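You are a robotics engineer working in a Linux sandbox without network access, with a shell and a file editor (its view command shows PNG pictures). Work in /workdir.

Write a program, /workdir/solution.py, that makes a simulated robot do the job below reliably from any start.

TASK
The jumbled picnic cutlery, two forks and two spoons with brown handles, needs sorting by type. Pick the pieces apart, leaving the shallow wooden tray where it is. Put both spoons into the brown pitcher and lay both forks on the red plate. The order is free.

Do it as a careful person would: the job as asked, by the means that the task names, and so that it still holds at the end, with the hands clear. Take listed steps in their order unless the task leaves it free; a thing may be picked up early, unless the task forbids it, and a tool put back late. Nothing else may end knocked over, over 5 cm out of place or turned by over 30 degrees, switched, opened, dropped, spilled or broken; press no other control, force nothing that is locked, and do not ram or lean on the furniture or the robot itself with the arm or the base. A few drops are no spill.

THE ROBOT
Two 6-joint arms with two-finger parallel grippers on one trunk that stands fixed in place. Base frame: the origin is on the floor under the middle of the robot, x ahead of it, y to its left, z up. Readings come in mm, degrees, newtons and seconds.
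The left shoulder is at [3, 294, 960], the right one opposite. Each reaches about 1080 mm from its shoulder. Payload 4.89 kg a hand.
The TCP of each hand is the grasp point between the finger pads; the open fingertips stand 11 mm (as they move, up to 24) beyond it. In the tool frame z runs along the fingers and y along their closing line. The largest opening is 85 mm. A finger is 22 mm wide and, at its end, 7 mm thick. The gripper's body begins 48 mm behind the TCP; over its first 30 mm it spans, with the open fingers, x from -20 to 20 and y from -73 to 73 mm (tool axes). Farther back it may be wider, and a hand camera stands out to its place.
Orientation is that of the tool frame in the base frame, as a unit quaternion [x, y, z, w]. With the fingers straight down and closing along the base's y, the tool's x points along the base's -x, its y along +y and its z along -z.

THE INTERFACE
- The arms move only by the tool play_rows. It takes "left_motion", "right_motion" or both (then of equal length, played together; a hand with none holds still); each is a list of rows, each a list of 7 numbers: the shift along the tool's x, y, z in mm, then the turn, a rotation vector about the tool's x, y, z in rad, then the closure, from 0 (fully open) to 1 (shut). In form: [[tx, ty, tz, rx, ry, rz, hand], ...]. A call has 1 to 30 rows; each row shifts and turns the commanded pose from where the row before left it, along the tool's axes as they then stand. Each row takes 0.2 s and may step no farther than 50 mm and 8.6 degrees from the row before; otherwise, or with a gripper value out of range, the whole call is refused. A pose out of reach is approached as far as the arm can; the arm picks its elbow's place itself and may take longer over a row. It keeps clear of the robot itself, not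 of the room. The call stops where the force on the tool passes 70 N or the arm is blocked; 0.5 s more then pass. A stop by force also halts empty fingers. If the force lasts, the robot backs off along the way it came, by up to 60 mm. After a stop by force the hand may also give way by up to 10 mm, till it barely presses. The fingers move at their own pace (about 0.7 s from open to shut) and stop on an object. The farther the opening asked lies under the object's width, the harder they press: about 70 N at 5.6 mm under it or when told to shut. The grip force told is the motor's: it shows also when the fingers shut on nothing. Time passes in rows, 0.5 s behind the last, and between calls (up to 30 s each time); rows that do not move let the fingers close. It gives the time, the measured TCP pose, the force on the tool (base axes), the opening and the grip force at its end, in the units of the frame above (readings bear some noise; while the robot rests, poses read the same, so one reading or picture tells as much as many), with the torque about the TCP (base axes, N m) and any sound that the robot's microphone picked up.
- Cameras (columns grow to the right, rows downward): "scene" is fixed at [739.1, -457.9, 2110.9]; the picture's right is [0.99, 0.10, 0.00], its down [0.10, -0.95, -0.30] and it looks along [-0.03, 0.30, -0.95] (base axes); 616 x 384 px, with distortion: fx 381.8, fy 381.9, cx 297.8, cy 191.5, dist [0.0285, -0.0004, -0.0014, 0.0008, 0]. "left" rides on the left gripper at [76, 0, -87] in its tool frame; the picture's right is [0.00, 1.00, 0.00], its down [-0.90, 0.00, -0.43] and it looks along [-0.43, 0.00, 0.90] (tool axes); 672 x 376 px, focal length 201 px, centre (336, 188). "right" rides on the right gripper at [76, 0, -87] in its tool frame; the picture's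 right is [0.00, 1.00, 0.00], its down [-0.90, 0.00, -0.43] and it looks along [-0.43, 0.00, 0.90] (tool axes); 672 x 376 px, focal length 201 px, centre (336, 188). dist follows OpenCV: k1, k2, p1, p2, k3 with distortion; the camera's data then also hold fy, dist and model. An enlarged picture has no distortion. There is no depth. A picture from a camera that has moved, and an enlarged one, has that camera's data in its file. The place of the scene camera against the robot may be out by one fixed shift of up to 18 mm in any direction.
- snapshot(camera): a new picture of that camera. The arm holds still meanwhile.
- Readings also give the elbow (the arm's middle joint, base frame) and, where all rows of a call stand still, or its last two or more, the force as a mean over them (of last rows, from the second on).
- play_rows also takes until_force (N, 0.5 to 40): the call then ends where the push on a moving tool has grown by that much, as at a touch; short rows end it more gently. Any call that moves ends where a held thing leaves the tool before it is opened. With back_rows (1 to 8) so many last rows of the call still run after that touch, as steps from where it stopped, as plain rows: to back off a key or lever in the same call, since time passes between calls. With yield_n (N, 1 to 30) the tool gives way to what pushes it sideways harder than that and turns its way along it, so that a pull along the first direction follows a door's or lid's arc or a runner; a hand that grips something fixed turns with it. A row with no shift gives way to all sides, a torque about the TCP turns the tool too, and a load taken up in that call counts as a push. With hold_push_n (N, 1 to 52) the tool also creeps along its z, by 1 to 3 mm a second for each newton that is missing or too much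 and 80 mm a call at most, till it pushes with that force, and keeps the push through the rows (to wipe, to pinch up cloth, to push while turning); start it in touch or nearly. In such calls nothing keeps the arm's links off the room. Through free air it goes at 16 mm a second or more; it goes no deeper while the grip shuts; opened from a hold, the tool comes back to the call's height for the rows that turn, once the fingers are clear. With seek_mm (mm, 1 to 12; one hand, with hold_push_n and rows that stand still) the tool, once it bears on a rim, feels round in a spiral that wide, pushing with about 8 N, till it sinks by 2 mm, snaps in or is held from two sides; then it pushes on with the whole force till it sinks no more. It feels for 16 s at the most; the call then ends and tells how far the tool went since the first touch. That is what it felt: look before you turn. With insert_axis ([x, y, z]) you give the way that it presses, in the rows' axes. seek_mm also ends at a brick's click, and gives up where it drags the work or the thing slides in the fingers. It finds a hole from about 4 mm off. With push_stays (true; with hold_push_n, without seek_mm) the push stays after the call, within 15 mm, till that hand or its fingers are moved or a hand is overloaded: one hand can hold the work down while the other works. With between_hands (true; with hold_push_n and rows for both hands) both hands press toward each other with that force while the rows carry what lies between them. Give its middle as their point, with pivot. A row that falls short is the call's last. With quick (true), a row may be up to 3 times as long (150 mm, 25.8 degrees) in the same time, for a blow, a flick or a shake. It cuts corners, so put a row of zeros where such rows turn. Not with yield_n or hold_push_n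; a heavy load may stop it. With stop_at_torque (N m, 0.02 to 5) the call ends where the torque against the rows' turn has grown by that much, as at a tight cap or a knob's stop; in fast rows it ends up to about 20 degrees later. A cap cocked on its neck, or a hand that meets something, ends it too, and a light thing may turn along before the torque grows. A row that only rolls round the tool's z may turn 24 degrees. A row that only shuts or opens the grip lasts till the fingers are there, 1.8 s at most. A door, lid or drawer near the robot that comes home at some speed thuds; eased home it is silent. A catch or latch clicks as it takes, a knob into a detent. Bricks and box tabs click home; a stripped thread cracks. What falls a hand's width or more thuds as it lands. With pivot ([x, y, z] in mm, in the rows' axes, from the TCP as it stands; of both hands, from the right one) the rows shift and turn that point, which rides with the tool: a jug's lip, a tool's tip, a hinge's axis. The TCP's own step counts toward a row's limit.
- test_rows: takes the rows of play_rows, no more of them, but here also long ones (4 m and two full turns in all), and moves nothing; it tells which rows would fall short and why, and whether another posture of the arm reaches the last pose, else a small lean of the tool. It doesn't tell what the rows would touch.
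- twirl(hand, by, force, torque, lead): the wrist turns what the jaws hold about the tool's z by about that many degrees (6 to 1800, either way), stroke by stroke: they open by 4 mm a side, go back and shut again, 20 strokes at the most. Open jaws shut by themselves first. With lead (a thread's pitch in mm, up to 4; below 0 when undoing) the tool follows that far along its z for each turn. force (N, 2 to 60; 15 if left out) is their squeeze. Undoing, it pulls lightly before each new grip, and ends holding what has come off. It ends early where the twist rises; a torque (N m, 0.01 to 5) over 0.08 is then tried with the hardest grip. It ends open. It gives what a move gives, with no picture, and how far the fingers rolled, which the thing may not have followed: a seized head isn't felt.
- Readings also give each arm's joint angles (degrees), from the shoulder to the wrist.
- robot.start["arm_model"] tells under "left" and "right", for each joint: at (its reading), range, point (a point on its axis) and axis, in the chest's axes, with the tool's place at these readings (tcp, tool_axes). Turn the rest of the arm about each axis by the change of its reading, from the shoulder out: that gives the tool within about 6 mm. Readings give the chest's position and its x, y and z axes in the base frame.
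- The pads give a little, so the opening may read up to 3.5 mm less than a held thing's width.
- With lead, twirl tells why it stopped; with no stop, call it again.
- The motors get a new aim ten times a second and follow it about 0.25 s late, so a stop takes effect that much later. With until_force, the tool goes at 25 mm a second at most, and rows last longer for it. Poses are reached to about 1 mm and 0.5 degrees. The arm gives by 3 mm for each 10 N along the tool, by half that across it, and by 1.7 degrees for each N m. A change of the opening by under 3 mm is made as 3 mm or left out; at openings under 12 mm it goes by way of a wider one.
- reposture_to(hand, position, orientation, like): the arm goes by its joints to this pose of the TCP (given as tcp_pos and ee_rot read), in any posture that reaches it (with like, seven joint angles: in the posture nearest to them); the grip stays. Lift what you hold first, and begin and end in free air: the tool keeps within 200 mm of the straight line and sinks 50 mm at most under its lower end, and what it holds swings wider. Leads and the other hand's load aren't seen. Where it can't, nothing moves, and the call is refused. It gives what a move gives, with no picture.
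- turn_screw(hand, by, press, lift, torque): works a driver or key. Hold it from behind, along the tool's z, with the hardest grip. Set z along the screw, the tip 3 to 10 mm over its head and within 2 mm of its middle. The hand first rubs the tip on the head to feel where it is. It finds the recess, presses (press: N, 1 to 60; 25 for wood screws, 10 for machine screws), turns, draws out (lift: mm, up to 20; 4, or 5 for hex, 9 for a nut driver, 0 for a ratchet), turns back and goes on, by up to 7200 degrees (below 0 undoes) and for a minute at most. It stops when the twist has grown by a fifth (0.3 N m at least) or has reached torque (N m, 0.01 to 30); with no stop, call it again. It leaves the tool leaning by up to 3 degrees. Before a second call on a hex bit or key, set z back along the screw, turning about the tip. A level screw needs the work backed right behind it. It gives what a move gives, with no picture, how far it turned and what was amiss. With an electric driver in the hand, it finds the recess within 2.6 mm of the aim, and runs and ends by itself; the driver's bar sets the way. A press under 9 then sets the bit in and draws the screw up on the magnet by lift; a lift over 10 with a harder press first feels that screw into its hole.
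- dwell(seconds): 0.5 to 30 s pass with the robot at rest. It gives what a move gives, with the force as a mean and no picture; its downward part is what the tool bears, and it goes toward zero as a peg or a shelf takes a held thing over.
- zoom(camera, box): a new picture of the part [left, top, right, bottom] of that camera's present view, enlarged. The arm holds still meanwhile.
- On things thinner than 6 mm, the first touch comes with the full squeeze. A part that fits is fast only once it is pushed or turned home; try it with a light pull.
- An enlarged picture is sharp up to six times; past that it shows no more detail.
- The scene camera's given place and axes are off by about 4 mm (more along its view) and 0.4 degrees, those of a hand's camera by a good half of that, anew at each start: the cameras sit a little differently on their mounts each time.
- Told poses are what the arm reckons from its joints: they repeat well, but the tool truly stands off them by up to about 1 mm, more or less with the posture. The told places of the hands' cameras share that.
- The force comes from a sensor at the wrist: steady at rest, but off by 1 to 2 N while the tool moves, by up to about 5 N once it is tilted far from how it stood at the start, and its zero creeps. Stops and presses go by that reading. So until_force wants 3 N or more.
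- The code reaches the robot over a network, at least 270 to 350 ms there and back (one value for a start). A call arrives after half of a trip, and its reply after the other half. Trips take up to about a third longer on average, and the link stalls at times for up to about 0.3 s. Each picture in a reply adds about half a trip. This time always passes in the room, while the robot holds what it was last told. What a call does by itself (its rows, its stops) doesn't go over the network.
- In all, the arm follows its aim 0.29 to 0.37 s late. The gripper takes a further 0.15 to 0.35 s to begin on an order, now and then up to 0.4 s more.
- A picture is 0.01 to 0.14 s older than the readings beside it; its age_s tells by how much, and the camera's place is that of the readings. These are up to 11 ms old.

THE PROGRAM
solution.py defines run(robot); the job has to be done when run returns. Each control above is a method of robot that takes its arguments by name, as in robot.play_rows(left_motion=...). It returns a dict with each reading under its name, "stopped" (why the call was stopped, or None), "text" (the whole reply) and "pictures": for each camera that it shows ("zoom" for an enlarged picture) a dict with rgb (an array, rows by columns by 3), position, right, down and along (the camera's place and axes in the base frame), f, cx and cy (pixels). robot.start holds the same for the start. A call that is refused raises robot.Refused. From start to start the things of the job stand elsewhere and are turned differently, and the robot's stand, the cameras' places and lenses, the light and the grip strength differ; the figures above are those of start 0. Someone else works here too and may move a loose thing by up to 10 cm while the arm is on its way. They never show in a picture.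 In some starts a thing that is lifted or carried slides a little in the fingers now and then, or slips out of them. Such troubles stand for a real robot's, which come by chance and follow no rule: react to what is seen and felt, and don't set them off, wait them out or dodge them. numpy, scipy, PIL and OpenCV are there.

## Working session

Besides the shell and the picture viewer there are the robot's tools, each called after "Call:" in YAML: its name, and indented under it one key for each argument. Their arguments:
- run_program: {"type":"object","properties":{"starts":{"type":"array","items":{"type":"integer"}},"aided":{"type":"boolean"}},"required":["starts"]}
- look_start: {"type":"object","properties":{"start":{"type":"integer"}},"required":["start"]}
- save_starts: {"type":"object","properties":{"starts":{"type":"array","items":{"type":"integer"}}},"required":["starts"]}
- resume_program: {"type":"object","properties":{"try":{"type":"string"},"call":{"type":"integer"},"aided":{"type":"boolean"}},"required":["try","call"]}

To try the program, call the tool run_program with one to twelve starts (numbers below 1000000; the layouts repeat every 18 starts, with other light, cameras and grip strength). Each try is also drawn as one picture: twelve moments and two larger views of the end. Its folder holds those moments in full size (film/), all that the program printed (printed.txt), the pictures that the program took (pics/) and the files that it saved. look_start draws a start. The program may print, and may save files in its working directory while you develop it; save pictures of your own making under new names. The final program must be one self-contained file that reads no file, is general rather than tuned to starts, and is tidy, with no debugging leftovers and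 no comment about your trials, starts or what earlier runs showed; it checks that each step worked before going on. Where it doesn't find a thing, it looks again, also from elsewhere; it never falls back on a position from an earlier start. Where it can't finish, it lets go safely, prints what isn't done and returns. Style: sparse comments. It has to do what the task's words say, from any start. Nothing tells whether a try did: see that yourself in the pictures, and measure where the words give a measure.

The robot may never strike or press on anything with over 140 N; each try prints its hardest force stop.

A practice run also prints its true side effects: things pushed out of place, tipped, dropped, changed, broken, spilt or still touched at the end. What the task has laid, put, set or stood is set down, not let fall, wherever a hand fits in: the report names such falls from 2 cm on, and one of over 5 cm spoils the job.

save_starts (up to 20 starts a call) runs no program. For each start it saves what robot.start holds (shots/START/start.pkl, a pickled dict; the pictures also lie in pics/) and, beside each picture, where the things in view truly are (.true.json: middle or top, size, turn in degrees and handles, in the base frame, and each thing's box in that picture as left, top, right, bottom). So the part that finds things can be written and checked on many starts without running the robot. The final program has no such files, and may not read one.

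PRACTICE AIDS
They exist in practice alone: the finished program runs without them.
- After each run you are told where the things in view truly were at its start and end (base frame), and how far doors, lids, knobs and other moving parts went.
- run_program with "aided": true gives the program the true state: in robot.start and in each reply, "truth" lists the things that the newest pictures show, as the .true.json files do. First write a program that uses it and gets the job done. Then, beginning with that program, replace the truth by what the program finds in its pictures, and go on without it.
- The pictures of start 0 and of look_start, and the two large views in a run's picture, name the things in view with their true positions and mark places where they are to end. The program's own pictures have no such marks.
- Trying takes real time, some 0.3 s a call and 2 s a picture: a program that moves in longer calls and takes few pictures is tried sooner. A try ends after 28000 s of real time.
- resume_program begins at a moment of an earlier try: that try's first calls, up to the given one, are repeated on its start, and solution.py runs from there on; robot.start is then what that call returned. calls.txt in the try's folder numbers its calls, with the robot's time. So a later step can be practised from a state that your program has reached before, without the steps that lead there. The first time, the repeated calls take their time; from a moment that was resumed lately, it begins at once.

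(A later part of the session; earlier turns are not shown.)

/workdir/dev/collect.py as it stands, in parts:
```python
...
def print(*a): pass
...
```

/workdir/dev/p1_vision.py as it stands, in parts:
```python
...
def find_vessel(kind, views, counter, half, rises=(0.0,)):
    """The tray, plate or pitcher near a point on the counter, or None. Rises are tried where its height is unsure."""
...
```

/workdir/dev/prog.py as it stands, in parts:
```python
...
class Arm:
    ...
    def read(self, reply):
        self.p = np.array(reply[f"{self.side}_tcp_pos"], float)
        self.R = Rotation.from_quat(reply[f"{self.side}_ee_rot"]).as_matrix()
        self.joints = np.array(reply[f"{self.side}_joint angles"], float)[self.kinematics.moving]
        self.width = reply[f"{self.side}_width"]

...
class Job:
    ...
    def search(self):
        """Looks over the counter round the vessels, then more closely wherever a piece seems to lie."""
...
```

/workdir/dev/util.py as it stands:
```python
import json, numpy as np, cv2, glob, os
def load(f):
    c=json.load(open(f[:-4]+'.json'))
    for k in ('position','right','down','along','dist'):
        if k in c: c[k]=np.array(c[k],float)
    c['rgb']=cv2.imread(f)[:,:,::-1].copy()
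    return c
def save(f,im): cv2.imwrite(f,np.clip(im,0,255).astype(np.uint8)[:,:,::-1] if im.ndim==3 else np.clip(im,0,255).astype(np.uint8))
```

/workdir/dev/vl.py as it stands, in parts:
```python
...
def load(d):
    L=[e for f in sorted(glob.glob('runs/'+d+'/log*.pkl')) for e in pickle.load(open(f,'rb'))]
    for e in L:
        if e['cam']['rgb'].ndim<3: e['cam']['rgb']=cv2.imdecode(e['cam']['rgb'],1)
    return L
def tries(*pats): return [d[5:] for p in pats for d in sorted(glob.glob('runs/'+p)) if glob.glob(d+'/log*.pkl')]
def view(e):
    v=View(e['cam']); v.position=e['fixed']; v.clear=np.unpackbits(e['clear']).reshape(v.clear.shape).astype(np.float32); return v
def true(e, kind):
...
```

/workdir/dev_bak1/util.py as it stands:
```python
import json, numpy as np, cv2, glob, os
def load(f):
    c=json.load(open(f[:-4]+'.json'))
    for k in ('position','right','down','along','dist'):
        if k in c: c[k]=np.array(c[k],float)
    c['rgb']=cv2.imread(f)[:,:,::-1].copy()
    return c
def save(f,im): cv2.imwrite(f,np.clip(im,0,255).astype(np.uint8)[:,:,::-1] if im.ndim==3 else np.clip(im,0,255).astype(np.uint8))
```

```bash
cd /workdir; cat dev/p3_task.py
```

```text
# ---------------------------------------------------------------- what is known of the counter


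class Scene:
    tray = property(lambda self: self.vessels["tray"])
    plate = property(lambda self: self.vessels["plate"])
    pitcher = property(lambda self: self.vessels["pitcher"])

    def __init__(self):
        self.counter = 0.0
        self.vessels = {}
        self.pieces = []
        self.leaning = []

    def note_pieces(self, found, middle, radius):
        """The pieces found in a region replace those known there."""
        elsewhere = [piece for piece in self.pieces if plan_distance(piece.p, middle) > radius
                     and not any(same_place(new, piece) for new in found)]
        self.pieces = [self.grounded(piece) for piece in found] + elsewhere

    def others(self, piece):
        return [other for other in self.pieces if other is not piece]

    def outside_tray(self, points):
        return beyond(*(np.abs(self.tray.local(points)[:, :2]) - TRAY_HALF).T)

    def in_tray(self, point):
        return self.outside_tray(point[None])[0] < 0

    def gap_below(self, points):
        """How far the points can sink until one meets the counter, the tray's floor or the plate."""
        ground = np.zeros(len(points))
        if self.vessels:
            ground = np.interp(plan_distance(points, self.plate.p), *PLATE_PROFILE)
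            ground[self.outside_tray(points) < 0] = TRAY_FLOOR
        return float((points[:, 2] - self.counter - ground).min())

    def grounded(self, piece):
        """The piece, raised if its shadow made it look sunk into what it lies on."""
        sunk = HANDLE_HALF_HEIGHT - self.gap_below(piece.along(np.array([-50])))
        return replace(piece, p=piece.p + max(sunk, 0) * UP)

    def clearance(self, points, pieces):
        """How far the points keep from the tray's walls, the pitcher and these pieces, or from under them."""
        distances = [np.full(len(points), np.inf)]
        if self.vessels:
            tray, pitcher = self.tray, self.pitcher
            off_wall = np.abs(self.outside_tray(points) + TRAY_WALL / 2) - TRAY_WALL / 2
            distances.append(beyond(off_wall, points[:, 2] - tray.p[2] - 2))
            distances.append(beyond(plan_distance(points, pitcher.p) - PITCHER_BELLY - 12, points[:, 2] - pitcher.p[2]))
        for piece in pieces:
            ahead, aside, _ = ((points - piece.p) @ turn(UP, piece.heading)).T
            over_axis = points[:, 2] - piece.along(ahead)[:, 2]
            for start, end, wide, high in sections(piece.kind):
                off_side = beyond(np.abs(ahead - (start + end) / 2) - (end - start) / 2, np.abs(aside) - wide)
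                distances.append(beyond(off_side, over_axis - high))
        return float(np.min(distances))

    def pitcher_gap(self, points):
        """How far the points keep from the pitcher's wall, inside it or out."""
        pitcher = self.pitcher
        radii = plan_distance(points, pitcher.p)
        return float(beyond(np.maximum(PITCHER_NECK - radii, radii - PITCHER_BELLY), points[:, 2] - pitcher.p[2]).min())

    def leaning_gap(self, points):
        """How far the points keep from the spoons in the pitcher, or from under them."""
        points, gaps = self.pitcher.local(points)[:, None], [np.inf]
        for spoon, (start, end, wide, _) in product(self.leaning, sections("spoon")):
            axis = spoon.along(np.linspace(start, end, 12))
            gaps.append(beyond(plan_distance(points, axis), (points - axis)[..., 2]).min() - wide)
        return float(min(gaps))

    def room(self, points):
        return min(self.gap_below(points), self.clearance(points, self.pieces))

    def is_covered(self, piece):
        """Whether another piece lies across this one."""
        reach = np.linspace(-HALF_LENGTH, HALF_LENGTH, 40)
        for other in self.others(piece):
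            mine, theirs = piece.along(reach)[:, None], other.along(reach)[None]
            close = plan_distance(mine, theirs) < 8
            if close.any() and (theirs - mine)[..., 2][close].mean() > 4:
                return True
        return False

    def lies_on_plate(self, piece):
        ends = piece.along(np.array([-HALF_LENGTH, HALF_LENGTH]))
        within = plan_distance(ends, self.plate.p).max() < PLATE_RADIUS - 6
        return within and piece.p[2] < self.counter + 30

    def laid_forks(self):
        return [piece for piece in self.pieces
                if piece.kind == "fork" and piece.score > CLEARLY_SEEN and self.lies_on_plate(piece)]


# ---------------------------------------------------------------- the job

# Lean and the camera's side (0 toward the head) make a style; along lists the places on the handle to try.
Style = namedtuple("Style", "lean side along")
Grasp = namedtuple("Grasp", "arm style p R opening room cost")

GOALS = {"spoon": "pitcher", "fork": "plate"}
END_STYLES = [Style(lean, 0, (-68, -76, -60)) for lean in (45, 39)]
MIDDLE_STYLES = [Style(lean, side, (-28, -18, -40, -54, -68, -80))
                 for lean, side in ((25, 0), (38, 0), (12, 0), (-12, 180), (-24, 180), (0, 0), (-12, 0), (-24, 0),
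                                    (12, 180), (25, 180), (38, 180), (50, 180), (50, 0))]
LOOKOUT_SHIFTS = ((0, 0, 0), (60, 110, 0), (-40, -110, 30))
HOVER = 25.0
PITCHER_STAGES = (PITCHER_DEPTH + HOVER, 115, 70, 30, 0)
NARROW_OPENING = 29.0
MOST_STEPS, MOST_SEARCHES, MOST_DRAGS = 45, 4, 8


class Job:
    def __init__(self, robot):
        self.robot = robot
        self.arms = [Arm(robot, "left"), Arm(robot, "right")]
        self.busy = list(self.arms)
        self.scene = Scene()
        self.surveys = self.searches = self.drags = self.setbacks = 0
        self.needs_survey, self.pitcher_known = True, True
        self.spoons_inside = 0
        self.tried, self.places_on_plate = [], []
        self.last_seen = None
        self.chance = np.random.default_rng(0)

    # ------------------------------------------------------------ moving

    def travel(self, arm, p, R):
        """Goes up as far as needed, over, and down; slowly and feeling its way where there is little room."""
        turning = arm.turning(p, R)
        for level in min(arm.p[2], p[2]) + np.arange(0, 450, 20):
            start, end = (np.r_[point[:2], max(point[2], level)] for point in (arm.p, p))
            course = list(zip(np.linspace(start, end, len(turning)), turning))
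            *rooms, last = (self.scene.room(arm.body(*pose)) for pose in (*course, (p, R)))
            if min(rooms) > np.clip(min(rooms[0], rooms[-1]) - 2, 0, HOVER):
                caution = {"until_force": 8} if min(*rooms, last) < HOVER else {}
                if arm.follow([*(arm.within_reach(*pose) for pose in course), (p, R)], **caution):
                    raise Trouble(f"the {arm.side} hand met something on its way")
                return
        raise Trouble("there is no free way")

    def park(self, arm):
        self.travel(arm, np.array([450.0, 480 * arm.outward, 1300]), tool(180, -20))
        self.busy.remove(arm)

    def work_with(self, arm, opening=FULL_OPENING):
        for other in [other for other in self.busy if other is not arm]:
            self.park(other)
        self.busy = [arm]
        if not arm.load:
            arm.opening = opening

    def nearest_arms(self, point):
        return sorted(self.arms, key=lambda arm: plan_distance(arm.shoulder, point) - 250 * (self.busy == [arm]))

    def arms_for(self, kind):
        goal = self.scene.vessels[GOALS[kind]]
        return sorted(self.arms, key=lambda arm: plan_distance(arm.shoulder, goal.p))

    def back_off(self):
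        for arm in self.busy:
            arm.load, load = None, arm.load
            arm.play(np.zeros((3, 6)))
            if load and arm.width > HELD_WIDTHS[0]:
                arm.load = load
            elif load:
                self.last_seen = load.carried(arm.p, arm.R).p
            rise = min(50 - self.scene.room(arm.body(arm.p, arm.R)), 70)
            if rise > 0:
                arm.follow([arm.within_reach(arm.p + rise * UP, arm.R)], stride=15)

    # ------------------------------------------------------------ looking

    def survey(self):
        """Finds the tray, the plate and the pitcher from high up, each time from another place."""
        shift = LOOKOUT_SHIFTS[self.surveys % len(LOOKOUT_SHIFTS)]
        self.surveys += 1
        order = self.busy + [arm for arm in self.arms if arm not in self.busy]
        self.busy = list(order)
        for arm in order:
            arm.opening = 0 if arm.load else FULL_OPENING
            self.travel(arm, np.add([650.0, 200 * arm.outward, 1330], shift), tool(180 - 10 * arm.outward, -28))
        views = [arm.look_around() for arm in self.arms]
        middle, half = np.array([870.0, 0, 900]), (350, 550)
        middle[2] = busiest_level(views, middle, half)
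        found = {kind: find_vessel(kind, views, middle, half, np.arange(-35, 10, 7)) for kind in GOALS.values()}
        if not all(found.values()):
            raise Trouble("the pitcher or the plate is not to be seen")
        middle[2] = np.mean([vessel.p[2] - RIM_HEIGHT[kind] for kind, vessel in found.items()])
        found["tray"] = find_vessel("tray", views, middle, half)
        if not found["tray"]:
            raise Trouble("the tray is not to be seen")
        self.scene.counter, self.scene.vessels = middle[2], found
        self.needs_survey = False

    def refind(self, kind, views):
        """Finds a vessel again, and returns how far it is from where it was."""
        old = self.scene.vessels[kind]
        new = find_vessel(kind, views, np.r_[old.p[:2], self.scene.counter], (125, 125))
        if new is None:
            self.needs_survey = True
            raise Trouble(f"the {kind} is not where it was")
        self.scene.vessels[kind] = new
        return plan_distance(new.p, old.p)

    def viewpoints(self, point, distances, slants, aim, bank, spread):
        """An arm and its poses for seeing the point from above, with the fingers aimed and banked off it."""
        for slant, distance, arm, swing in product(slants, distances, self.nearest_arms(point), (28, -28, 60)):
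            sight = tool(arm.bearing(point) + swing * arm.outward, slant)
            R = sight @ turn([1, 0, 0], -bank * arm.outward) @ turn([0, 1, 0], aim)
            p = point - distance * sight[:, 2] - R @ arm.camera_place()
            places = [p + aside * R[:, 1] for aside in spread]
            if self.scene.pitcher_gap(np.linspace(point, point - distance * sight[:, 2], 20)) > 0 and all(
                    arm.reaches(p, R) and self.scene.room(arm.body(p, R, FULL_OPENING)) > HOVER for p in places):
                return arm, places, R
        raise Trouble("there is no place to look from")

    def inspect(self, place):
        """Looks at a place from two sides, and notes the tray or plate there and the pieces round it."""
        middle = np.r_[place[:2], self.scene.counter + 20]
        arm, places, R = self.viewpoints(middle, (330, 400), (20, 30, 5, 40), 12, 0, (-50, 50))
        self.work_with(arm)
        views = []
        for p in places:
            self.travel(arm, p, R)
            views.append(arm.look_at(rings(middle, 185)))
        for vessel in (self.scene.tray, self.scene.plate):
            if plan_distance(vessel.p, middle) < 30 and self.refind(vessel.kind, views) > 40:
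                raise Trouble(f"the {vessel.kind} has been moved")
        self.scene.note_pieces(find_pieces(views, middle, (150, 150), self.scene.vessels), middle, 130)

    def look_into_pitcher(self):
        mouth = self.scene.pitcher.p
        arm, (p,), R = self.viewpoints(mouth, (230,), (5, 10, 15, 20), 26, 32, (0,))
        self.work_with(arm, NARROW_OPENING)
        self.travel(arm, p, R)
        view = arm.look_at(rings(mouth, 110))
        if self.refind("pitcher", [view]) > 25:
            raise Trouble("the pitcher has been moved")
        pitcher = self.scene.pitcher
        self.scene.leaning = [spoon.seen_from(pitcher.p, pitcher.R) for spoon in find_leaning(view, pitcher)]
        # One handle may hide the other.
        self.spoons_inside = max(self.spoons_inside, len(self.scene.leaning)) if self.scene.leaning else 0
        self.pitcher_known = True

    def search(self):
        """Looks over the counter round the vessels, then more closely wherever a piece seems to lie."""
        self.searches, self.tried = self.searches + 1, []
        self.survey()
        places = np.array([vessel.p for vessel in self.scene.vessels.values()])
        low, high = places.min(0) - 80, places.max(0) + 80
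        xs, ys = (np.linspace(a, b, int((b - a) / 260) + 2) for a, b in zip(low[:2], high[:2]))
        guesses, inspected = [], [self.scene.plate.p]
        for middle in lattice(xs, ys, [self.scene.counter + 12]):
            views = [arm.look_at(rings(middle, 230)) for arm in self.arms]
            guesses += find_pieces(views, middle, (135, 135), self.scene.vessels)
        for guess in best_first(guesses):
            if plan_distance(guess.p, np.array(inspected)).min() > 70:
                inspected.append(guess.p)
                self.attempt(self.inspect, guess.p)
                if any(piece.score > CLEARLY_SEEN for piece in self.loose_pieces()):
                    return

    # ------------------------------------------------------------ planning

    @staticmethod
    def first_of(poses):
        for found in poses:
            return found
        raise Trouble("no pose of the arm suits the next move")

    def tries(self, piece):
        return sum(same_place(piece, place) for place in self.tried)

    def grasp_in_style(self, arm, piece, style):
        """The grip on the handle that leaves the fingers the most room, with a liking for deep, wide grips."""
        R = tool(piece.heading + style.side, style.lean)
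        corner = R @ [-11 * np.sign(style.lean), 0, finger_reach(25)]
        others, options = self.scene.others(piece), []
        for opening, aside in ((30, 0), (26, 0), (26, 2), (26, -2), (23, 0), (23, 1.5), (23, -1.5)):
            hand = hand_points(opening) @ R.T
            for (rank, along), depth in product(enumerate(style.along), (9, 6.5, 4.5, 3)):
                p = piece.along(along) - depth * UP + aside * R[:, 1] - corner
                if depth > 4.5 and self.scene.gap_below(p + hand) < 1:
                    continue
                room = self.scene.clearance(p + hand, others)
                cost = 0.25 * rank + 0.08 * (30 - opening) + 0.2 * abs(aside) + 0.25 * max(7 - depth, 0) - 0.02 * depth
                cost += (depth < 4) - min(room, 3.5) + self.chance.uniform(0, 0.3 * self.setbacks)
                options.append(Grasp(arm, style, p, R, opening, room, cost))
        return min(options, key=lambda grasp: grasp.cost)

    def grasps(self, piece, styles):
        """Grasps that leave the fingers room, with the piece as it would be held. Each try begins in another style."""
        tries = self.tries(piece)
< truncated lines 298-379 >
...wall, off_spoons = self.scene.pitcher_gap(p + body @ R.T), self.scene.leaning_gap(p + body @ R.T)
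            if off_wall > 4:
                cost = 0.2 * abs(slant) + 0.02 * swing + 0.12 * np.hypot(ahead - 12, abs(aside) - 33)
                cost += self.chance.uniform(0, 2 * self.setbacks) - min(off_wall, 8) - 0.8 * min(off_spoons, 14)
                options.append((cost, (ahead, aside), slant, swing))
        options.sort()
        for (_, *choice), extra in product(options[:10] + options[10::4], (0, 8, 16, 24)):
            course = [pose(*choice, rise, extra) for rise in PITCHER_STAGES]
            if all(arm.reaches(p, R) for p, R in course):
                yield course

    def resting_poses(self, arm, load, places, pieces):
        """Tool poses at which the held piece lies free at these places (middle, heading)."""
        points = np.vstack([hand_points(30), piece_points(load)])
        for middle, heading in places:
            R = turn(UP, heading) @ load.R.T
            p = middle - R @ load.p
            p = p - self.scene.gap_below(p + points @ R.T) * UP
            if self.scene.clearance(p + points @ R.T, pieces) > 5 and arm.reaches(p, R, rises=(0, 70)):
                yield p, R

    def plate_poses(self, arm, load):
        plate = self.scene.plate
        headings = [fork.heading for fork in self.scene.laid_forks()]
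        headings += [arm.bearing(plate.p) + swing * arm.outward for swing in (25, 45, -25, 0, 205, 180, 155)]
        places = ((plate.p + aside * arm.outward * toward(heading + 90), heading)
                  for heading, aside in product(headings, (22, -22, 34, -34, 0, 46, -46)))
        return self.resting_poses(arm, load, places, self.scene.pieces)

    def tray_places(self, piece):
        """Places for it in the tray, the handiest and freest first. In a full tray they lie across other pieces."""
        tray, others = self.scene.tray, self.scene.others(piece)

        def fits(place):
            points = piece_points(place)
            return self.scene.clearance(points, []) > 5 and self.scene.clearance(points + 14 * UP, others) > 0

        def cost(place):
            grip = place.p + lattice([-85, -70, -55], [-19, -12, 12, 19], [0]) @ place.R.T
            lying, gripping = (min(self.scene.clearance(points, others), 5) for points in (piece_points(place), grip))
            return self.awkwardness(place) - lying - 3 * gripping + self.chance.uniform(0, 3 + 5 * self.setbacks)

        spots = lattice([-25, 0, 25], range(-60, 61, 15), [TRAY_FLOOR + HANDLE_HALF_HEIGHT - RIM_HEIGHT["tray"]])
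        places = (Thing(piece.kind, spot, turn(UP, spin)).carried(tray.p, tray.R)
                  for spot, spin in product(spots, range(0, 360, 10)))
        return [(place.p, place.heading) for place in sorted(filter(fits, places), key=cost)]

    # ------------------------------------------------------------ handling

    def measure(self, piece, views):
        """The piece as close views show it, with its neighbours and the tray brought up to date."""
        give = [8, 8, 8, 10, 6, 6]
        seen = best_first(fit(replace(piece, kind=kind), views, give) for kind in KINDS)[0]
        self.scene.pieces.remove(piece)
        if seen.kind != piece.kind or seen.score < 0.5 or rating(seen, views[-1:]) < 0.45:
            raise Trouble(f"the {piece.kind} is not where it was")
        others = [replace(fit(other, views, [2, 2, 2, 2, 1, 1], (2, 1.5, 1)), score=other.score)
                  for other in self.scene.pieces]
        if self.scene.in_tray(seen.p):
            tray = fit(self.scene.tray, views, [3, 3, 1, 0, 0, 0.5], (2.5, 1.5, 1, 0.7))
            self.scene.vessels["tray"], self.scene.counter = tray, tray.p[2] - RIM_HEIGHT["tray"]
        self.scene.pieces = [self.scene.grounded(each) for each in (seen, *others)]
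        return self.scene.pieces[0]

    def approach(self, piece, arm, p, R, opening):
        """Brings the hand to just over this pose, and returns the piece as it was seen on the way."""
        self.last_seen = piece.p
        self.work_with(arm)
        sides = [arm.within_reach(p + 100 * UP + aside * R[:, 1], R) for aside in (50, -50, 0)]
        sides.sort(key=lambda side: -min(self.scene.room(arm.body(*side, FULL_OPENING)), 40))
        self.travel(arm, *self.first_of(side for side in sides if arm.reaches(*side)))
        surroundings = np.vstack(piece_solids(piece, margin=25))
        views = [arm.look_at(surroundings)]
        if fit(piece, views, [5, 5, 2, 10, 3, 4]).score < 0.5:
            self.scene.pieces.remove(piece)
            raise Trouble(f"the {piece.kind} is not where it was")
        arm.open_to(opening)
        self.travel(arm, p + (HOVER + 5) * UP, R)
        return self.measure(piece, [*views, arm.look_at(surroundings)])

    def has_left(self, piece):
        self.scene.pieces.remove(piece)
        self.tried = [place for place in self.tried if not same_place(piece, place)]
        self.setbacks = 0

    def pick(self, piece, grasp):
        self.tried.append(piece)
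        arm = grasp.arm
        piece = self.approach(piece, arm, grasp.p, grasp.R, grasp.opening)
        _, _, p, R, opening, room, _ = self.grasp_in_style(arm, piece, grasp.style)
        if room < -0.5:
            raise Trouble(f"there is no room for the fingers beside the {piece.kind}")
        arm.opening = opening
        arm.follow([(p + (HOVER - 5) * UP, R)] * 3)
        # Close to the ground, touching it gives the depth better than the pictures do.
        ground = p - self.scene.gap_below(arm.body(p, R, opening)) * UP
        if arm.follow([(ground - 4 * UP if p[2] < ground[2] + 5 else p, R)], stride=3, until_force=4):
            if arm.p[2] > max(p[2] + 3, ground[2] + 5) + min(self.setbacks, 3):
                raise Trouble(f"the fingers met something beside the {piece.kind}")
            arm.shift(UP)
        arm.open_to(0)
        if not HELD_WIDTHS[0] < arm.width < HELD_WIDTHS[1]:
            arm.open_to(max(opening, arm.width + 8), pause=3)
            raise Trouble(f"the fingers did not close on the {piece.kind}'s handle")
        self.has_left(piece)
        arm.take(piece)
        arm.shift(70 * UP, stride=15)

    def drag(self, piece):
        """Slides a piece that is hemmed in toward more room, with the shut fingertips on its handle."""
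        self.tried.append(piece)
        arm, p, R = self.choose_press(piece)
        seen = self.approach(piece, arm, p, R, NARROW_OPENING)
        p = p + seen.along(-40) - piece.along(-40)
        arm.open_to(0)
        arm.follow([(p + (HOVER - 5) * UP, R)] * 3)
        if not arm.follow([(p - 7 * UP, R)], stride=3, until_force=3) or arm.p[2] > p[2] + 6:
            raise Trouble(f"the fingers did not come down on the {piece.kind}")
        self.drags += 1
        arm.shift(self.way_out(seen, arm), stride=3, hold_push_n=4)
        self.has_left(seen)
        arm.shift(60 * UP, stride=15)

    def let_go(self, arm):
        arm.load = None
        arm.open_to(NARROW_OPENING, pause=3)

    def lower_into_pitcher(self, arm, course):
        """Whether the spoon came to stand on the floor. The pitcher slides easily, so it is watched on the way."""
        entry, *stages, (p, R) = course
        foot = self.scene.pitcher.p - RIM_HEIGHT["pitcher"] * UP
        arm.follow([entry])
        for pose in stages:
            if arm.follow([pose], stride=8, until_force=3):
                return False
            pitcher = find_vessel("pitcher", [arm.look_around()], foot, (125, 125))
            if plan_distance(pitcher.p, foot) > 12 if pitcher else pose is stages[0]:
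                return False
        return arm.follow([(p - 15 * UP, R)], stride=2.5, until_force=3) and arm.p[2] < p[2] + 18

    def put_in_pitcher(self, arm):
        (p, R), *_ = self.first_of(self.pitcher_poses(arm, arm.load))
        standby = p - 130 * toward(heading_of(R[:, 2])), R
        self.travel(arm, *standby)
        arm.check_load()
        self.pitcher_known = False
        if self.refind("pitcher", [arm.look_around()]) > 25:
            raise Trouble("the pitcher has been moved")
        course = self.first_of(self.pitcher_poses(arm, arm.load))
        if self.lower_into_pitcher(arm, course):
            self.let_go(arm)
            self.spoons_inside += 1
        arm.follow([pose for pose in course[::-1] if pose[0][2] > arm.p[2] + 5], stride=12)
        arm.follow([standby])
        if arm.load:
            raise Trouble("the spoon did not reach the pitcher's floor")

    def set_down(self, arm, p, R):
        """Lowers the held piece until it touches, which has to be about where it is meant to."""
        arm.follow([(p + HOVER * UP, R)], stride=8, until_force=3)
        touched = arm.p[2] > p[2] + HOVER + 5 or arm.follow([(p - 15 * UP, R)], stride=2.5, until_force=3)
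        if not touched or arm.p[2] > p[2] + 18:
            raise Trouble(f"the {arm.load.kind} did not come to rest")

    def lay_on_plate(self, arm):
        for _ in range(4):
            p, R = self.first_of(self.plate_poses(arm, arm.load))
            self.travel(arm, p + 70 * UP, R)
            arm.check_load()
            had_forks = self.scene.laid_forks()
            moved = self.refind("plate", [arm.look_around()])
            if moved > 12 and had_forks:
                self.inspect(self.scene.plate.p)
            p, R = self.first_of(self.plate_poses(arm, arm.load))
            if moved < 12 and plan_distance(p, arm.p) < 25 and angle_between(R, arm.R) < 15:
                arm.follow([(p + 60 * UP, R)])
                self.set_down(arm, p, R)
                if self.refind("plate", [arm.look_around()]) > 15:
                    raise Trouble("the plate has been moved")
                self.places_on_plate.append(arm.load.carried(arm.p - self.scene.plate.p, arm.R))
                self.let_go(arm)
                arm.shift(60 * UP, stride=15)
                return
        raise Trouble("there is no place for the fork on the plate")

    def lay_aside(self, arm):
        """Lays the held piece in the tray, or else back where it was taken."""
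        p, R = next(self.resting_poses(arm, arm.load, self.tray_places(arm.load), []), arm.taken_at)
        p = p - min(self.scene.gap_below(arm.body(p, R)), 0) * UP
        self.travel(arm, p + 60 * UP, R)
        self.set_down(arm, p, R)
        self.let_go(arm)
        arm.shift(60 * UP, stride=15)

    def deliver(self, arm):
        self.work_with(arm)
        arm.check_load()
        if self.setbacks > 6 or not next(self.goal_poses(arm, arm.load), None):
            self.lay_aside(arm)
        elif arm.load.kind == "spoon":
            self.put_in_pitcher(arm)
        else:
            self.lay_on_plate(arm)
            self.inspect(self.scene.plate.p)
        self.setbacks = 0

    # ------------------------------------------------------------ sorting

    def lacking(self):
        return {"spoon": 2 - self.spoons_inside, "fork": 2 - len(self.scene.laid_forks())}

    def is_in_place(self, piece):
        """Whether it is a fork that was set down on the plate; one that fell there is laid anew."""
        forks = self.scene.laid_forks()
        places = [place.carried(self.scene.plate.p, np.eye(3)) for place in self.places_on_plate]
        return piece in forks and (len(places) >= len(forks) or any(same_place(place, piece) for place in places))

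    def loose_pieces(self):
        """Of the pieces that are out of place and worth another try, those that lie freest and show best."""
        lacking, ranks = self.lacking(), {}
        for piece in self.scene.pieces:
            clear, wanted = piece.score > CLEARLY_SEEN, lacking[piece.kind] > 0
            astray = not (self.scene.in_tray(piece.p) or piece in self.scene.laid_forks())
            most_tries = 8 if clear and wanted else 2 if wanted or (clear and not astray) else 0
            if self.tries(piece) < most_tries and not self.is_in_place(piece):
                ranks[piece] = self.scene.is_covered(piece), astray, not clear
        best = [piece for piece, rank in ranks.items() if rank == min(ranks.values())]
        return sorted(best, key=lambda piece: (piece.kind == "fork", -piece.score))

    def misses_a_piece(self):
        return max(self.lacking().values()) > 0 and not self.loose_pieces()

    def look_for_work(self):
        place, self.last_seen = self.last_seen, None
        if place is not None and not self.scene.in_tray(place):
            self.inspect(place)
        self.inspect(self.scene.tray.p)
        if self.misses_a_piece():
            self.look_into_pitcher()
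            self.inspect(self.scene.plate.p)
        while self.misses_a_piece() and self.searches < MOST_SEARCHES:
            self.search()

    def step(self):
        """Does the next thing, and returns whether there may be more to do."""
        if self.needs_survey:
            self.survey()
        if not self.pitcher_known:
            self.look_into_pitcher()
        for arm in self.arms:
            if arm.load:
                self.deliver(arm)
                return True
        self.look_for_work()
        loose = self.loose_pieces()
        for choose_grasp, piece in product((self.grasp_for_goal, self.grasp_for_tray), loose):
            grasp = choose_grasp(piece)
            if grasp:
                self.pick(piece, grasp)
                return True
        if loose and self.drags < MOST_DRAGS and not self.scene.lies_on_plate(loose[0]):
            self.drag(loose[0])
        else:
            self.tried += loose
        return bool(loose)

    def put_down(self, arm):
        """Gets rid of a held piece, if need be on what lies below."""
        try:
            self.work_with(arm)
            self.lay_aside(arm)
        except (Trouble, self.robot.Refused):
            arm.shift(-(self.scene.gap_below(arm.body(arm.p, arm.R)) + 15) * UP, stride=4, until_force=3)
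            self.let_go(arm)
            arm.shift(80 * UP, stride=15)

    def attempt(self, action, *arguments):
        try:
            return action(*arguments)
        except (Trouble, self.robot.Refused) as trouble:
            print(f"Setback: {trouble}.")
            self.setbacks += 1
            if action != self.back_off:
                self.attempt(self.back_off)
            return True

    def sort(self):
        for _ in range(MOST_STEPS):
            if not self.attempt(self.step):
                break
        for arm in self.arms:
            if arm.load:
                self.attempt(self.put_down, arm)
        for arm in list(self.busy):
            self.attempt(self.park, arm)
        lacking = self.lacking()
        for kind, place in (("spoon", "in the pitcher"), ("fork", "on the plate")):
            if lacking[kind] > 0:
                print(f"Not done: {lacking[kind]} of the two {kind}s not seen {place}.")
        if max(lacking.values()) <= 0:
            print("Both spoons are in the pitcher and both forks lie on the plate.")


def run(robot):
    Job(robot).sort()
```

```bash
cd /workdir; grep -n "def find_vessel" -A48 dev/p1_vision.py; cat dev/t57.py; diff dev/prog.py dev/prog_019.py
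```

```text
364:def find_vessel(kind, views, counter, half, rises=(0.0,)):
365-    """The tray, plate or pitcher near a point on the counter, or None. Rises are tried where its height is unsure."""
366-    headings = np.arange(-90, 90, 3) if kind == "tray" else [0.0]
367-    middles = (counter + (RIM_HEIGHT[kind] + rise) * UP for rise in rises)
368-    rough = [thing for middle in middles for thing in scan(views, kind, middle, half, 3.5, headings, 3)]
369-    rough = best_first(thing for thing in rough if has_its_colour(thing, views))[:4]
370-    give = [10, 10, 10 if any(rises) else 0, 0, 0, 4 if kind == "tray" else 0]
371-    found = best_first(fit(thing, views, give, (4, 3, 2, 1.5)) for thing in rough)
372-    if found and kind == "tray":
373-        # The inner edge of a wall is easily taken for the outer one.
374-        shifts = lattice([-TRAY_WALL, 0, TRAY_WALL], [-TRAY_WALL, 0, TRAY_WALL], [0]) @ found[0].R.T
375-        found = best_first(fit(replace(found[0], p=found[0].p + shift), views, give, (2, 1.5)) for shift in shifts)
376-    return found[0] if found and found[0].score > 0.6 else None
377-
378-
379-def has_cutlery_colours(piece, views):
380-    """The handle is brown and the neck, where it shows, is greyer."""
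381-    def colours(start, end, aside, over):
382-        spots = piece.p + lattice(np.linspace(start + 7, end - 7, 12), [-aside, 0, aside], [over]) @ piece.R.T
383-        return np.vstack([rgb[seen] for rgb, seen in (view.colours(spots[None]) for view in views)]).T + 0.1
384-
385-    (red, green, blue), neck = colours(-HALF_LENGTH, HANDLE_FRONT, 4, 4), colours(HANDLE_FRONT, HEAD_START, 2, 1)
386-    if ((red > 1.25 * green) & (red > 1.7 * blue) & (red > 30)).sum() <= 0.45 * len(red):
387-        return False
388-    return neck.shape[1] < 18 or np.percentile(neck[0] / neck[1], 25) < 0.86 * np.median(red / green)
389-
390-
391-def same_place(a, b):
392-    """Whether two pieces lie in line, and largely over one another."""
393-    ahead, aside, _ = a.local(b.along(np.array([-50, 50]))).T
394-    return np.abs(aside).max() < 11 and abs(ahead.mean()) < 130
395-
396-
397-def guess_pieces(views, middle, half):
398-    for kind, (view, other) in product(KINDS, (views, views[::-1])):
399-        for rough in scan([view], kind, middle, half, 2.0, np.arange(0, 360, 3), 5):
400-            ray = (rough.p - view.position) / (rough.p - view.position)[2]
401-            heights = (replace(rough, p=rough.p + rise * ray) for rise in np.arange(-18, 22, 4))
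402-            rough = max(heights, key=lambda piece: support(piece, [other]).mean())
403-            yield fit(rough, views, [6, 6, 6, 10, 8, 5], (3, 2, 1.5, 1))
404-
405-
406-def polish(piece, views):
407-    """Fits again from poses round about: shadows hold an outline in wrong places, and tines may pass for a bowl."""
408-    starts = [piece, Thing("fork", piece.p, turn(UP, piece.heading))]
409-    for view, depth in product(views, (-8, 8)):
410-        ray = piece.p - view.position
411-        starts.append(replace(piece, p=piece.p + depth * ray / np.linalg.norm(ray)))
412-    for end, spin in product(piece.along(np.array([-70, 70])), (turn(UP, -4), turn(UP, 4))):
exec(open('dev/vl.py').read())
import json
for d in tries(*sys.argv[1:]):
    L=load(d); vs=[view(L[2]),view(L[3])]; i=int(d.split('start')[1])%18
    z=[t['foot_top_z'][0] for f in glob.glob(f'shots/{i}/pics/*.true.json') for D in [json.load(open(f))] for t in (D if isinstance(D,list) else D['things']) if 'plate' in t['name']][0]
    m=re.search(r'find_vessel tray tray\[([^]]*)\]',open('runs/'+d+'/out.txt').read()); p=np.array(m[1].split(),float); out=[d,'survey %+.1f'%(p[2]-27-z)]
    for rises in ((10,18),(15,)):
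        t0=time.time()
        for e in (-12,-9,-7,-5,-3,-2,-1,0,1,2,4,6):
            tr=find_vessel('tray',vs,np.r_[p[:2],z+e],(125,125),rises); out.append('%+.0f'%(tr.p[2]-27-z) if tr else 'None')
        out.append('%.1fs |'%((time.time()-t0)/5))
    print(*out,flush=True)
370c370
<     give = [10, 10, 10 if any(rises) else 0, 0, 0, 4 if kind == "tray" else 0]
---
>     give = [10, 10, 10 if len(rises) > 1 else 0, 0, 0, 4 if kind == "tray" else 0]
```

```bash
cd /workdir; sed -n 295,382p dev/p3_task.py; cat dev/summ.sh; ls
```

```text
    def grasps(self, piece, styles):
        """Grasps that leave the fingers room, with the piece as it would be held. Each try begins in another style."""
        tries = self.tries(piece)
        for arm, style in product(self.arms_for(piece.kind), styles[tries:] + styles[:tries] if tries < 3 else []):
            R = tool(piece.heading + style.side, style.lean)
            places = [along for along in style.along if arm.reaches(piece.along(along) - R @ PAD_CORNER, R, (0, 100))]
            grasp = places and self.grasp_in_style(arm, piece, style._replace(along=places))
            if grasp and grasp.room > (2.5 if tries else 0.5) and arm.reaches(grasp.p, R, (0, 100)):
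                yield grasp, piece.seen_from(grasp.p, grasp.R)

    def grasp_for_goal(self, piece):
        grasps = self.grasps(piece, END_STYLES if piece.kind == "spoon" else MIDDLE_STYLES)
        return next((grasp for grasp, load in grasps if next(self.goal_poses(grasp.arm, load), None)), None)

    def grasp_for_tray(self, piece):
        """The grasp from which the piece can be laid best in the tray, if that is better than it lies."""
        best, limit = None, max(self.awkwardness(piece) - 20, 50) if self.scene.in_tray(piece.p) else 180
        places = self.tray_places(piece)
        for grasp, load in self.grasps(piece, MIDDLE_STYLES):
            pose = next(self.resting_poses(grasp.arm, load, places, []), None)
            if pose and self.awkwardness(load.carried(*pose)) <= limit:
                best, limit = grasp, self.awkwardness(load.carried(*pose)) - 20
            if limit < 20:
                break
        return best

    def awkwardness(self, piece):
        """How far it is turned from the heading at which the arm nearest to its goal takes it best from the tray."""
        taker = self.arms_for(piece.kind)[0]
        return abs(wrapped(piece.heading - taker.bearing(self.scene.tray.p) - 30 * taker.outward))

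    def choose_press(self, piece):
        """An arm, and a pose that sets its shut fingertips on the handle."""
        options, hand, others = [], hand_points(0), self.scene.others(piece)
        for side, lean, along, aside in product((0, 45, -45, 90, -90, 135, -135, 180), (20, 35, 50, 0, -20),
                                                (-40, -20, -70), (0, 5, -5)):
            R = tool(piece.heading + side, lean)
            spot = piece.along(along) + aside * toward(piece.heading + 90) + HANDLE_HALF_HEIGHT * UP
            p = spot - R @ [-11 * np.sign(lean), 0, finger_reach(0)]
            over = p + HOVER * UP + hand_points(NARROW_OPENING) @ R.T
            options.append((self.scene.clearance(np.vstack([p + hand @ R.T, over]), others), p, R))
        options.sort(key=lambda option: -min(option[0], 3))
        return self.first_of((arm, p, R) for (room, p, R), arm in product(options, self.nearest_arms(piece.p))
                             if room > -2 and arm.reaches(p, R, rises=(0, 110)))

    def way_out(self, piece, arm):
        """The shift of a pressed piece that leaves the most room to grip it, without taking it into something."""
        others, moving = self.scene.others(piece), np.vstack([piece_points(piece), arm.body(arm.p, arm.R)])
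        grips = np.vstack([piece.along(-45) + (hand_points(NARROW_OPENING) - PAD_CORNER) @ tool(heading, 20).T
                           for heading in (piece.heading, piece.heading + 180)])

        def overlap(points):
            with_vessels = min(self.scene.clearance(points, []), self.scene.gap_below(points) + 3, 0)
            return -2 * with_vessels - min(self.scene.clearance(points, others), 0)

        def merit(shift):
            length = np.linalg.norm(shift)
            rubbing = sum(overlap(moving + shift * gone / length) for gone in np.arange(length, 1, -7))
            return min(self.scene.clearance(grips + shift, others), 15) - 0.7 * rubbing - 0.03 * length

        shifts = (length * toward(piece.heading + angle) for length in (14, 28, 56, 91) for angle in range(0, 360, 30))
        return self.first_of(shift for shift in sorted(shifts, key=merit)[::-1] if arm.reaches(arm.p + shift, arm.R))

    def goal_poses(self, arm, load):
        return self.pitcher_poses(arm, load) if load.kind == "spoon" else self.plate_poses(arm, load)

    def pitcher_poses(self, arm, load):
        """Courses of tool poses from over the pitcher's mouth to where the held spoon stands on its floor.

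        The spoon goes in aslant where the arm would not reach otherwise.
        """
        pitcher, tip = self.scene.pitcher, load.along(HALF_LENGTH)
        droop = np.degrees(np.arctan2(load.R[0, 0], load.R[2, 0]))

        def pose(spot, slant, swing, rise=0.0, extra=0.0):
            heading = arm.bearing(pitcher.p) + swing * arm.outward
            R = tool(heading + 180, -droop - slant - extra * max(rise - 30, 0) / (PITCHER_DEPTH - 30))
            offset = [spot[0] + 1.2 * slant, spot[1], rise - PITCHER_DEPTH]
            return pitcher.p + turn(UP, heading) @ offset - R @ tip, R

        swung = [PAD_CORNER + (piece_points(load) - PAD_CORNER) @ turn([0, 1, 0], doubt) for doubt in (-4, 0, 4)]
        options, body = [], np.vstack([hand_points(NARROW_OPENING), *swung])
        for ahead, aside, slant, swing in product(range(-6, 31, 12), range(-36, 37, 12), range(-15, 22, 6), (7, 25)):
            p, R = pose((ahead, aside), slant, swing)
            off_wall, off_spoons = self.scene.pitcher_gap(p + body @ R.T), self.scene.leaning_gap(p + body @ R.T)
            if off_wall > 4:
                cost = 0.2 * abs(slant) + 0.02 * swing + 0.12 * np.hypot(ahead - 12, abs(aside) - 33)
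                cost += self.chance.uniform(0, 2 * self.setbacks) - min(off_wall, 8) - 0.8 * min(off_spoons, 14)
#!/bin/bash
# compact per-start summary of touches
for f in runs/$1*/out.txt; do grep -v '# pic' $f | awk -v f=$f '/^> /{ctx=$2; k=substr($3,1,1)} /~ follow/{ sub(/.*\} /,""); split($0,a,"]"); sub(/\[/," ",a[1]); n=split(a[1],b," "); printf "%s:%s%s ", ctx=="pick"?k:substr(ctx,1,3), substr($1,1,1), b[n]} /check_load/{for(i=1;i<NF;i++) if($i=="droop") printf "d%.0f ", $(i+1)} /find_leaning/{printf "L%d ", gsub(/spoon/,"")} /^> back_off/{printf "BACK "} /^> (search|drag|lay_aside|put_down)/{printf "%s ", toupper($2)} END{print substr(f,6,length(f)-13)}'; done
dev
dev_bak1
pics
runs
shots
solution.py
start0
tmp.png
```

```bash
cd /workdir; cat dev/vl.py; ls runs | tr '\n' ' '; nproc
```

```text
import sys, pickle, glob, time, re; sys.path.insert(0,'dev')
from prog import *
import prog
from util import save
np.set_printoptions(suppress=True, precision=2, linewidth=200)
def load(d):
    L=[e for f in sorted(glob.glob('runs/'+d+'/log*.pkl')) for e in pickle.load(open(f,'rb'))]
    for e in L:
        if e['cam']['rgb'].ndim<3: e['cam']['rgb']=cv2.imdecode(e['cam']['rgb'],1)
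    return L
def tries(*pats): return [d[5:] for p in pats for d in sorted(glob.glob('runs/'+p)) if glob.glob(d+'/log*.pkl')]
def view(e):
    v=View(e['cam']); v.position=e['fixed']; v.clear=np.unpackbits(e['clear']).reshape(v.clear.shape).astype(np.float32); return v
def true(e, kind):
    out=[]
    for t in e['truth'] or []:
        if kind not in t['name']: continue
        p=np.array(t['centre']); R=turn(UP,t['yaw'])
        if kind in('spoon','fork'): R=R@turn([0,1,0],t['tilt'])
        if kind=='pitcher': p=p-32*toward(t['yaw']); p[2]=t['foot_top_z'][0]+185
        if kind=='plate': p[2]=t['foot_top_z'][0]+18
        out.append(Thing(kind,p,R))
    return out
def draw(v, things=(), sc=1.0, mask=True):
    im=v.rgb.copy()
    if mask: im[...,2]+=70*(1-v.clear)
    im=cv2.resize(np.clip(im,0,255),None,fx=sc,fy=sc,interpolation=cv2.INTER_AREA if sc<1 else cv2.INTER_CUBIC)
    for t in things:
        for u in v.project(silhouette(t,v)[0])*sc: cv2.rectangle(im,tuple(u.astype(int)),tuple(u.astype(int)+(sc>1)),(0,255,0) if t.kind!='fork' else (0,255,255),-1)
    return im
def mont(f, ims, cols):
    h=max(i.shape[0] for i in ims); w=max(i.shape[1] for i in ims)
    W=np.zeros((h*((len(ims)+cols-1)//cols),w*cols,3))
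    for k,i in enumerate(ims): W[k//cols*h:k//cols*h+i.shape[0],k%cols*w:k%cols*w+i.shape[1]]=i
    save(f,W)
def pitch(t): return -np.degrees(np.arcsin(t.R[2,0]))
def droop_of(t): return np.degrees(np.arctan2(t.R[0,0],t.R[2,0]))
def true_load(e):
    k,p0,R0=e['load']; best=None
    for t in e['truth'] or []:
        if k not in t['name']: continue
        p=(np.array(t['centre'])-e['p'])@e['R']
        if np.linalg.norm(p)>120 or abs(p[1])>5: continue
        for d in np.arange(0,180,0.25):
            R=turn([0,1,0],d-90)@turn([1,0,0],180); W=e['R']@R
            tilt=np.degrees(np.arccos(np.clip(W[2,2],-1,1)))
            miss=np.linalg.norm(np.cross(np.array([-4,0,19])-p,R[:,0]))
            c=abs(tilt-t['tilt'])+0.1*miss
            if best is None or c<best[0]: best=(c,Thing(k,p,R))
    return best and best[0]<2.5 and best[1]

def tray_of(L,z):
    if 'tray' not in L[0]:
        m=np.mean([t.p for t in true(L[3],'fork')],0); L[0]['tray']=find_vessel('tray',[view(L[2]),view(L[3])],np.r_[m[:2],z],(125,125))
    return L[0]['tray']
002_start0 003_start4 004_start4 005_start0 005_start1 005_start14 005_start15 005_start16 005_start17 005_start2 005_start3 005_start5 005_start6 005_start7 005_start8 006_start0 006_start17 007_start1 007_start11 007_start14 007_start15 007_start16 007_start2 007_start3 007_start6 007_start7 007_start9 008_start2 009_start0 010_start0 010_start1 010_start11 010_start13 010_start14 010_start15 010_start16 010_start17 010_start4 010_start6 010_start7 010_start9 011_start15 012_start0 012_start1 012_start10 012_start12 012_start15 012_start2 012_start3 012_start5 012_start6 012_start7 012_start8 012_start9 013_start0 013_start1 013_start2 013_start3 013_start4 013_start5 013_start6 013_start7 014_start0 014_start1 014_start2 014_start3 014_start4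 014_start5 014_start6 014_start7 015_start18 015_start19 015_start20 015_start21 015_start22 015_start23 015_start26 015_start29 015_start31 015_start32 015_start34 015_start35 016_start0 016_start1 016_start13 016_start17 016_start2 016_start3 016_start4 016_start5 016_start8 016_start9 017_start1 017_start13 017_start17 017_start8 018_start36 018_start37 018_start38 018_start39 018_start42 018_start43 018_start45 018_start46 018_start48 018_start49 018_start51 018_start53 019_start1205 019_start2347 019_start30458 019_start40 019_start41 019_start44 019_start47 019_start50 019_start517003 019_start52 019_start71 019_start88884 020_start10812 020_start12613 020_start14415 020_start180004 020_start1801 020_start360008 020_start3603 020_start540011 020_start5406 020_start720016 020_start7209 020_start9010 021_start3603 2
```

```bash
cd /workdir; cat > dev/t58.py <<'EOF'
exec(open('dev/vl.py').read())
import json
rows=[]
for d in tries(*sys.argv[2:]):
    L=load(d); vs=[view(L[2]),view(L[3])]; i=int(d.split('start')[1])%18
    z=[t['foot_top_z'][0] for f in glob.glob(f'shots/{i}/pics/*.true.json') for D in [json.load(open(f))] for t in (D if isinstance(D,list) else D['things']) if 'plate' in t['name']][0]
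    m=re.search(r'find_vessel tray tray\[([^]]*)\]',open('runs/'+d+'/out.txt').read())
    if not m: continue
    p=np.array(m[1].split(),float); out=[d,'survey %+.1f'%(p[2]-27-z)]
    for e in (-11,-7,-3,0,3,6,10):
        a=find_vessel('tray',vs,np.r_[p[:2],z+e],(125,125),(0,)); b=find_vessel('tray',vs,np.r_[p[:2],z+e],(125,125),(14,))
        rows.append((d,e,a and a.score,b and b.score,b and b.p[2]-27-z))
        out.append('%+d: %.2f/%.2f %+.0f |'%(e,a.score if a else 0,b.score if b else 0,b.p[2]-27-z if b else 99))
    print(*out,flush=True)
pickle.dump(rows,open(sys.argv[1],'wb'))
EOF
(OMP_NUM_THREADS=1 timeout 560 python3 dev/t58.py /tmp/a.pkl '015*' '013*' > /tmp/a.txt 2>&1 &) ; OMP_NUM_THREADS=1 timeout 560 python3 dev/t58.py /tmp/b.pkl '021*' '018*' '016*' > /tmp/b.txt 2>&1; cat /tmp/a.txt /tmp/b.txt
```

```text
015_start18 survey +0.9 -11: 0.79/0.89 +2 | -7: 0.82/0.89 +2 | -3: 0.82/0.89 +2 | +0: 0.88/0.89 +2 | +3: 0.88/0.89 +2 | +6: 0.82/0.89 +2 | +10: 0.74/0.89 +2 |
015_start19 survey -1.9 -11: 0.84/0.91 +0 | -7: 0.85/0.91 +0 | -3: 0.88/0.91 +0 | +0: 0.92/0.91 +0 | +3: 0.87/0.91 +0 | +6: 0.80/0.91 +0 | +10: 0.66/0.91 +0 |
015_start20 survey -1.6 -11: 0.89/0.88 +1 | -7: 0.83/0.88 +1 | -3: 0.80/0.88 +1 | +0: 0.87/0.88 +1 | +3: 0.86/0.88 +1 | +6: 0.82/0.88 +1 | +10: 0.73/0.88 +1 |
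015_start21 survey -1.4 -11: 0.82/0.90 -0 | -7: 0.86/0.90 -0 | -3: 0.89/0.90 -0 | +0: 0.90/0.90 -0 | +3: 0.80/0.90 -0 | +6: 0.79/0.90 -0 | +10: 0.66/0.90 -0 |
015_start22 survey -2.1 -11: 0.85/0.92 -0 | -7: 0.84/0.92 -0 | -3: 0.91/0.92 -0 | +0: 0.92/0.92 -0 | +3: 0.79/0.92 -0 | +6: 0.72/0.92 -0 | +10: 0.71/0.92 -0 |
015_start23 survey -2.5 -11: 0.81/0.89 +2 | -7: 0.78/0.89 +2 | -3: 0.67/0.89 +2 | +0: 0.89/0.89 +2 | +3: 0.87/0.89 +2 | +6: 0.80/0.89 +2 | +10: 0.67/0.89 +2 |
015_start26 survey -0.9 -11: 0.85/0.86 +1 | -7: 0.83/0.86 +1 | -3: 0.83/0.86 +1 | +0: 0.86/0.86 +1 | +3: 0.85/0.86 +1 | +6: 0.72/0.86 +1 | +10: 0.71/0.86 +1 |
015_start29 survey -0.5 -11: 0.85/0.89 +1 | -7: 0.82/0.81 -8 | -3: 0.74/0.89 +1 | +0: 0.89/0.89 +1 | +3: 0.87/0.89 +1 | +6: 0.84/0.89 +1 | +10: 0.67/0.89 +1 |
015_start31 survey -0.3 -11: 0.84/0.85 +1 | -7: 0.80/0.85 +1 | -3: 0.82/0.85 +1 | +0: 0.85/0.85 +1 | +3: 0.84/0.85 +1 | +6: 0.80/0.85 +1 | +10: 0.62/0.62 +11 |
015_start32 survey -2.3 -11: 0.83/0.89 +1 | -7: 0.85/0.89 +1 | -3: 0.75/0.89 +1 | +0: 0.89/0.89 +1 | +3: 0.88/0.89 +1 | +6: 0.74/0.89 +1 | +10: 0.68/0.89 +1 |
015_start34 survey +0.6 -11: 0.79/0.87 -1 | -7: 0.77/0.87 -1 | -3: 0.87/0.87 -1 | +0: 0.87/0.87 -1 | +3: 0.80/0.87 -1 | +6: 0.74/0.87 -1 | +10: 0.64/0.64 +10 |
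021_start3603 survey -5.6 -11: 0.83/0.89 +1 | -7: 0.80/0.89 +1 | -3: 0.71/0.89 +1 | +0: 0.89/0.89 +1 | +3: 0.87/0.89 +1 | +6: 0.80/0.89 +1 | +10: 0.66/0.64 +10 |
016_start0 survey -2.2 -11: 0.84/0.85 +1 | -7: 0.81/0.85 +1 | -3: 0.82/0.85 +1 | +0: 0.85/0.85 +1 | +3: 0.85/0.85 +1 | +6: 0.79/0.85 +1 | +10: 0.70/0.85 +1 |
016_start1 survey +1.5 -11: 0.88/0.94 +2 | -7: 0.86/0.94 +2 | -3: 0.81/0.94 +2 | +0: 0.94/0.94 +2 | +3: 0.94/0.94 +2 | +6: 0.84/0.94 +2 | +10: 0.75/0.67 +12 |
016_start13 survey -1.2 -11: 0.87/0.88 -0 | -7: 0.84/0.88 -0 | -3: 0.88/0.88 -0 | +0: 0.87/0.88 -0 | +3: 0.81/0.88 -0 | +6: 0.75/0.88 -0 | +10: 0.63/0.88 -0 |
016_start17 survey +1.1 -11: 0.89/0.86 +2 | -7: 0.78/0.86 +2 | -3: 0.70/0.86 +2 | +0: 0.85/0.86 +2 | +3: 0.86/0.86 +2 | +6: 0.77/0.86 +2 | +10: 0.73/0.86 +2 |
016_start2 survey -2.1 -11: 0.85/0.85 +0 | -7: 0.81/0.85 +0 | -3: 0.73/0.85 +0 | +0: 0.85/0.85 +0 | +3: 0.77/0.85 +0 | +6: 0.77/0.85 +0 | +10: 0.68/0.85 +0 |
016_start3 survey -1.9 -11: 0.88/0.90 +1 | -7: 0.82/0.90 +1 | -3: 0.87/0.90 +1 | +0: 0.90/0.90 +1 | +3: 0.86/0.90 +1 | +6: 0.82/0.90 +1 | +10: 0.65/0.90 +1 |
016_start4 survey +0.3 -11: 0.88/0.87 +2 | -7: 0.82/0.87 +2 | -3: 0.77/0.87 +2 | +0: 0.87/0.87 +2 | +3: 0.87/0.87 +2 | +6: 0.77/0.87 +2 | +10: 0.65/0.87 +2 |
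016_start5 survey +1.2 -11: 0.82/0.91 +1 | -7: 0.81/0.91 +1 | -3: 0.88/0.91 +1 | +0: 0.91/0.91 +1 | +3: 0.87/0.91 +1 | +6: 0.78/0.91 +1 | +10: 0.60/0.00 +99 |
016_start8 survey +0.8 -11: 0.82/0.89 +1 | -7: 0.84/0.89 +1 | -3: 0.85/0.89 +1 | +0: 0.89/0.89 +1 | +3: 0.85/0.89 +1 | +6: 0.83/0.89 +1 | +10: 0.70/0.89 +1 |
016_start9 survey -1.8 -11: 0.86/0.86 -7 | -7: 0.85/0.91 +1 | -3: 0.74/0.91 +1 | +0: 0.91/0.91 +1 | +3: 0.90/0.91 +1 | +6: 0.76/0.91 +1 | +10: 0.71/0.91 +1 |
```

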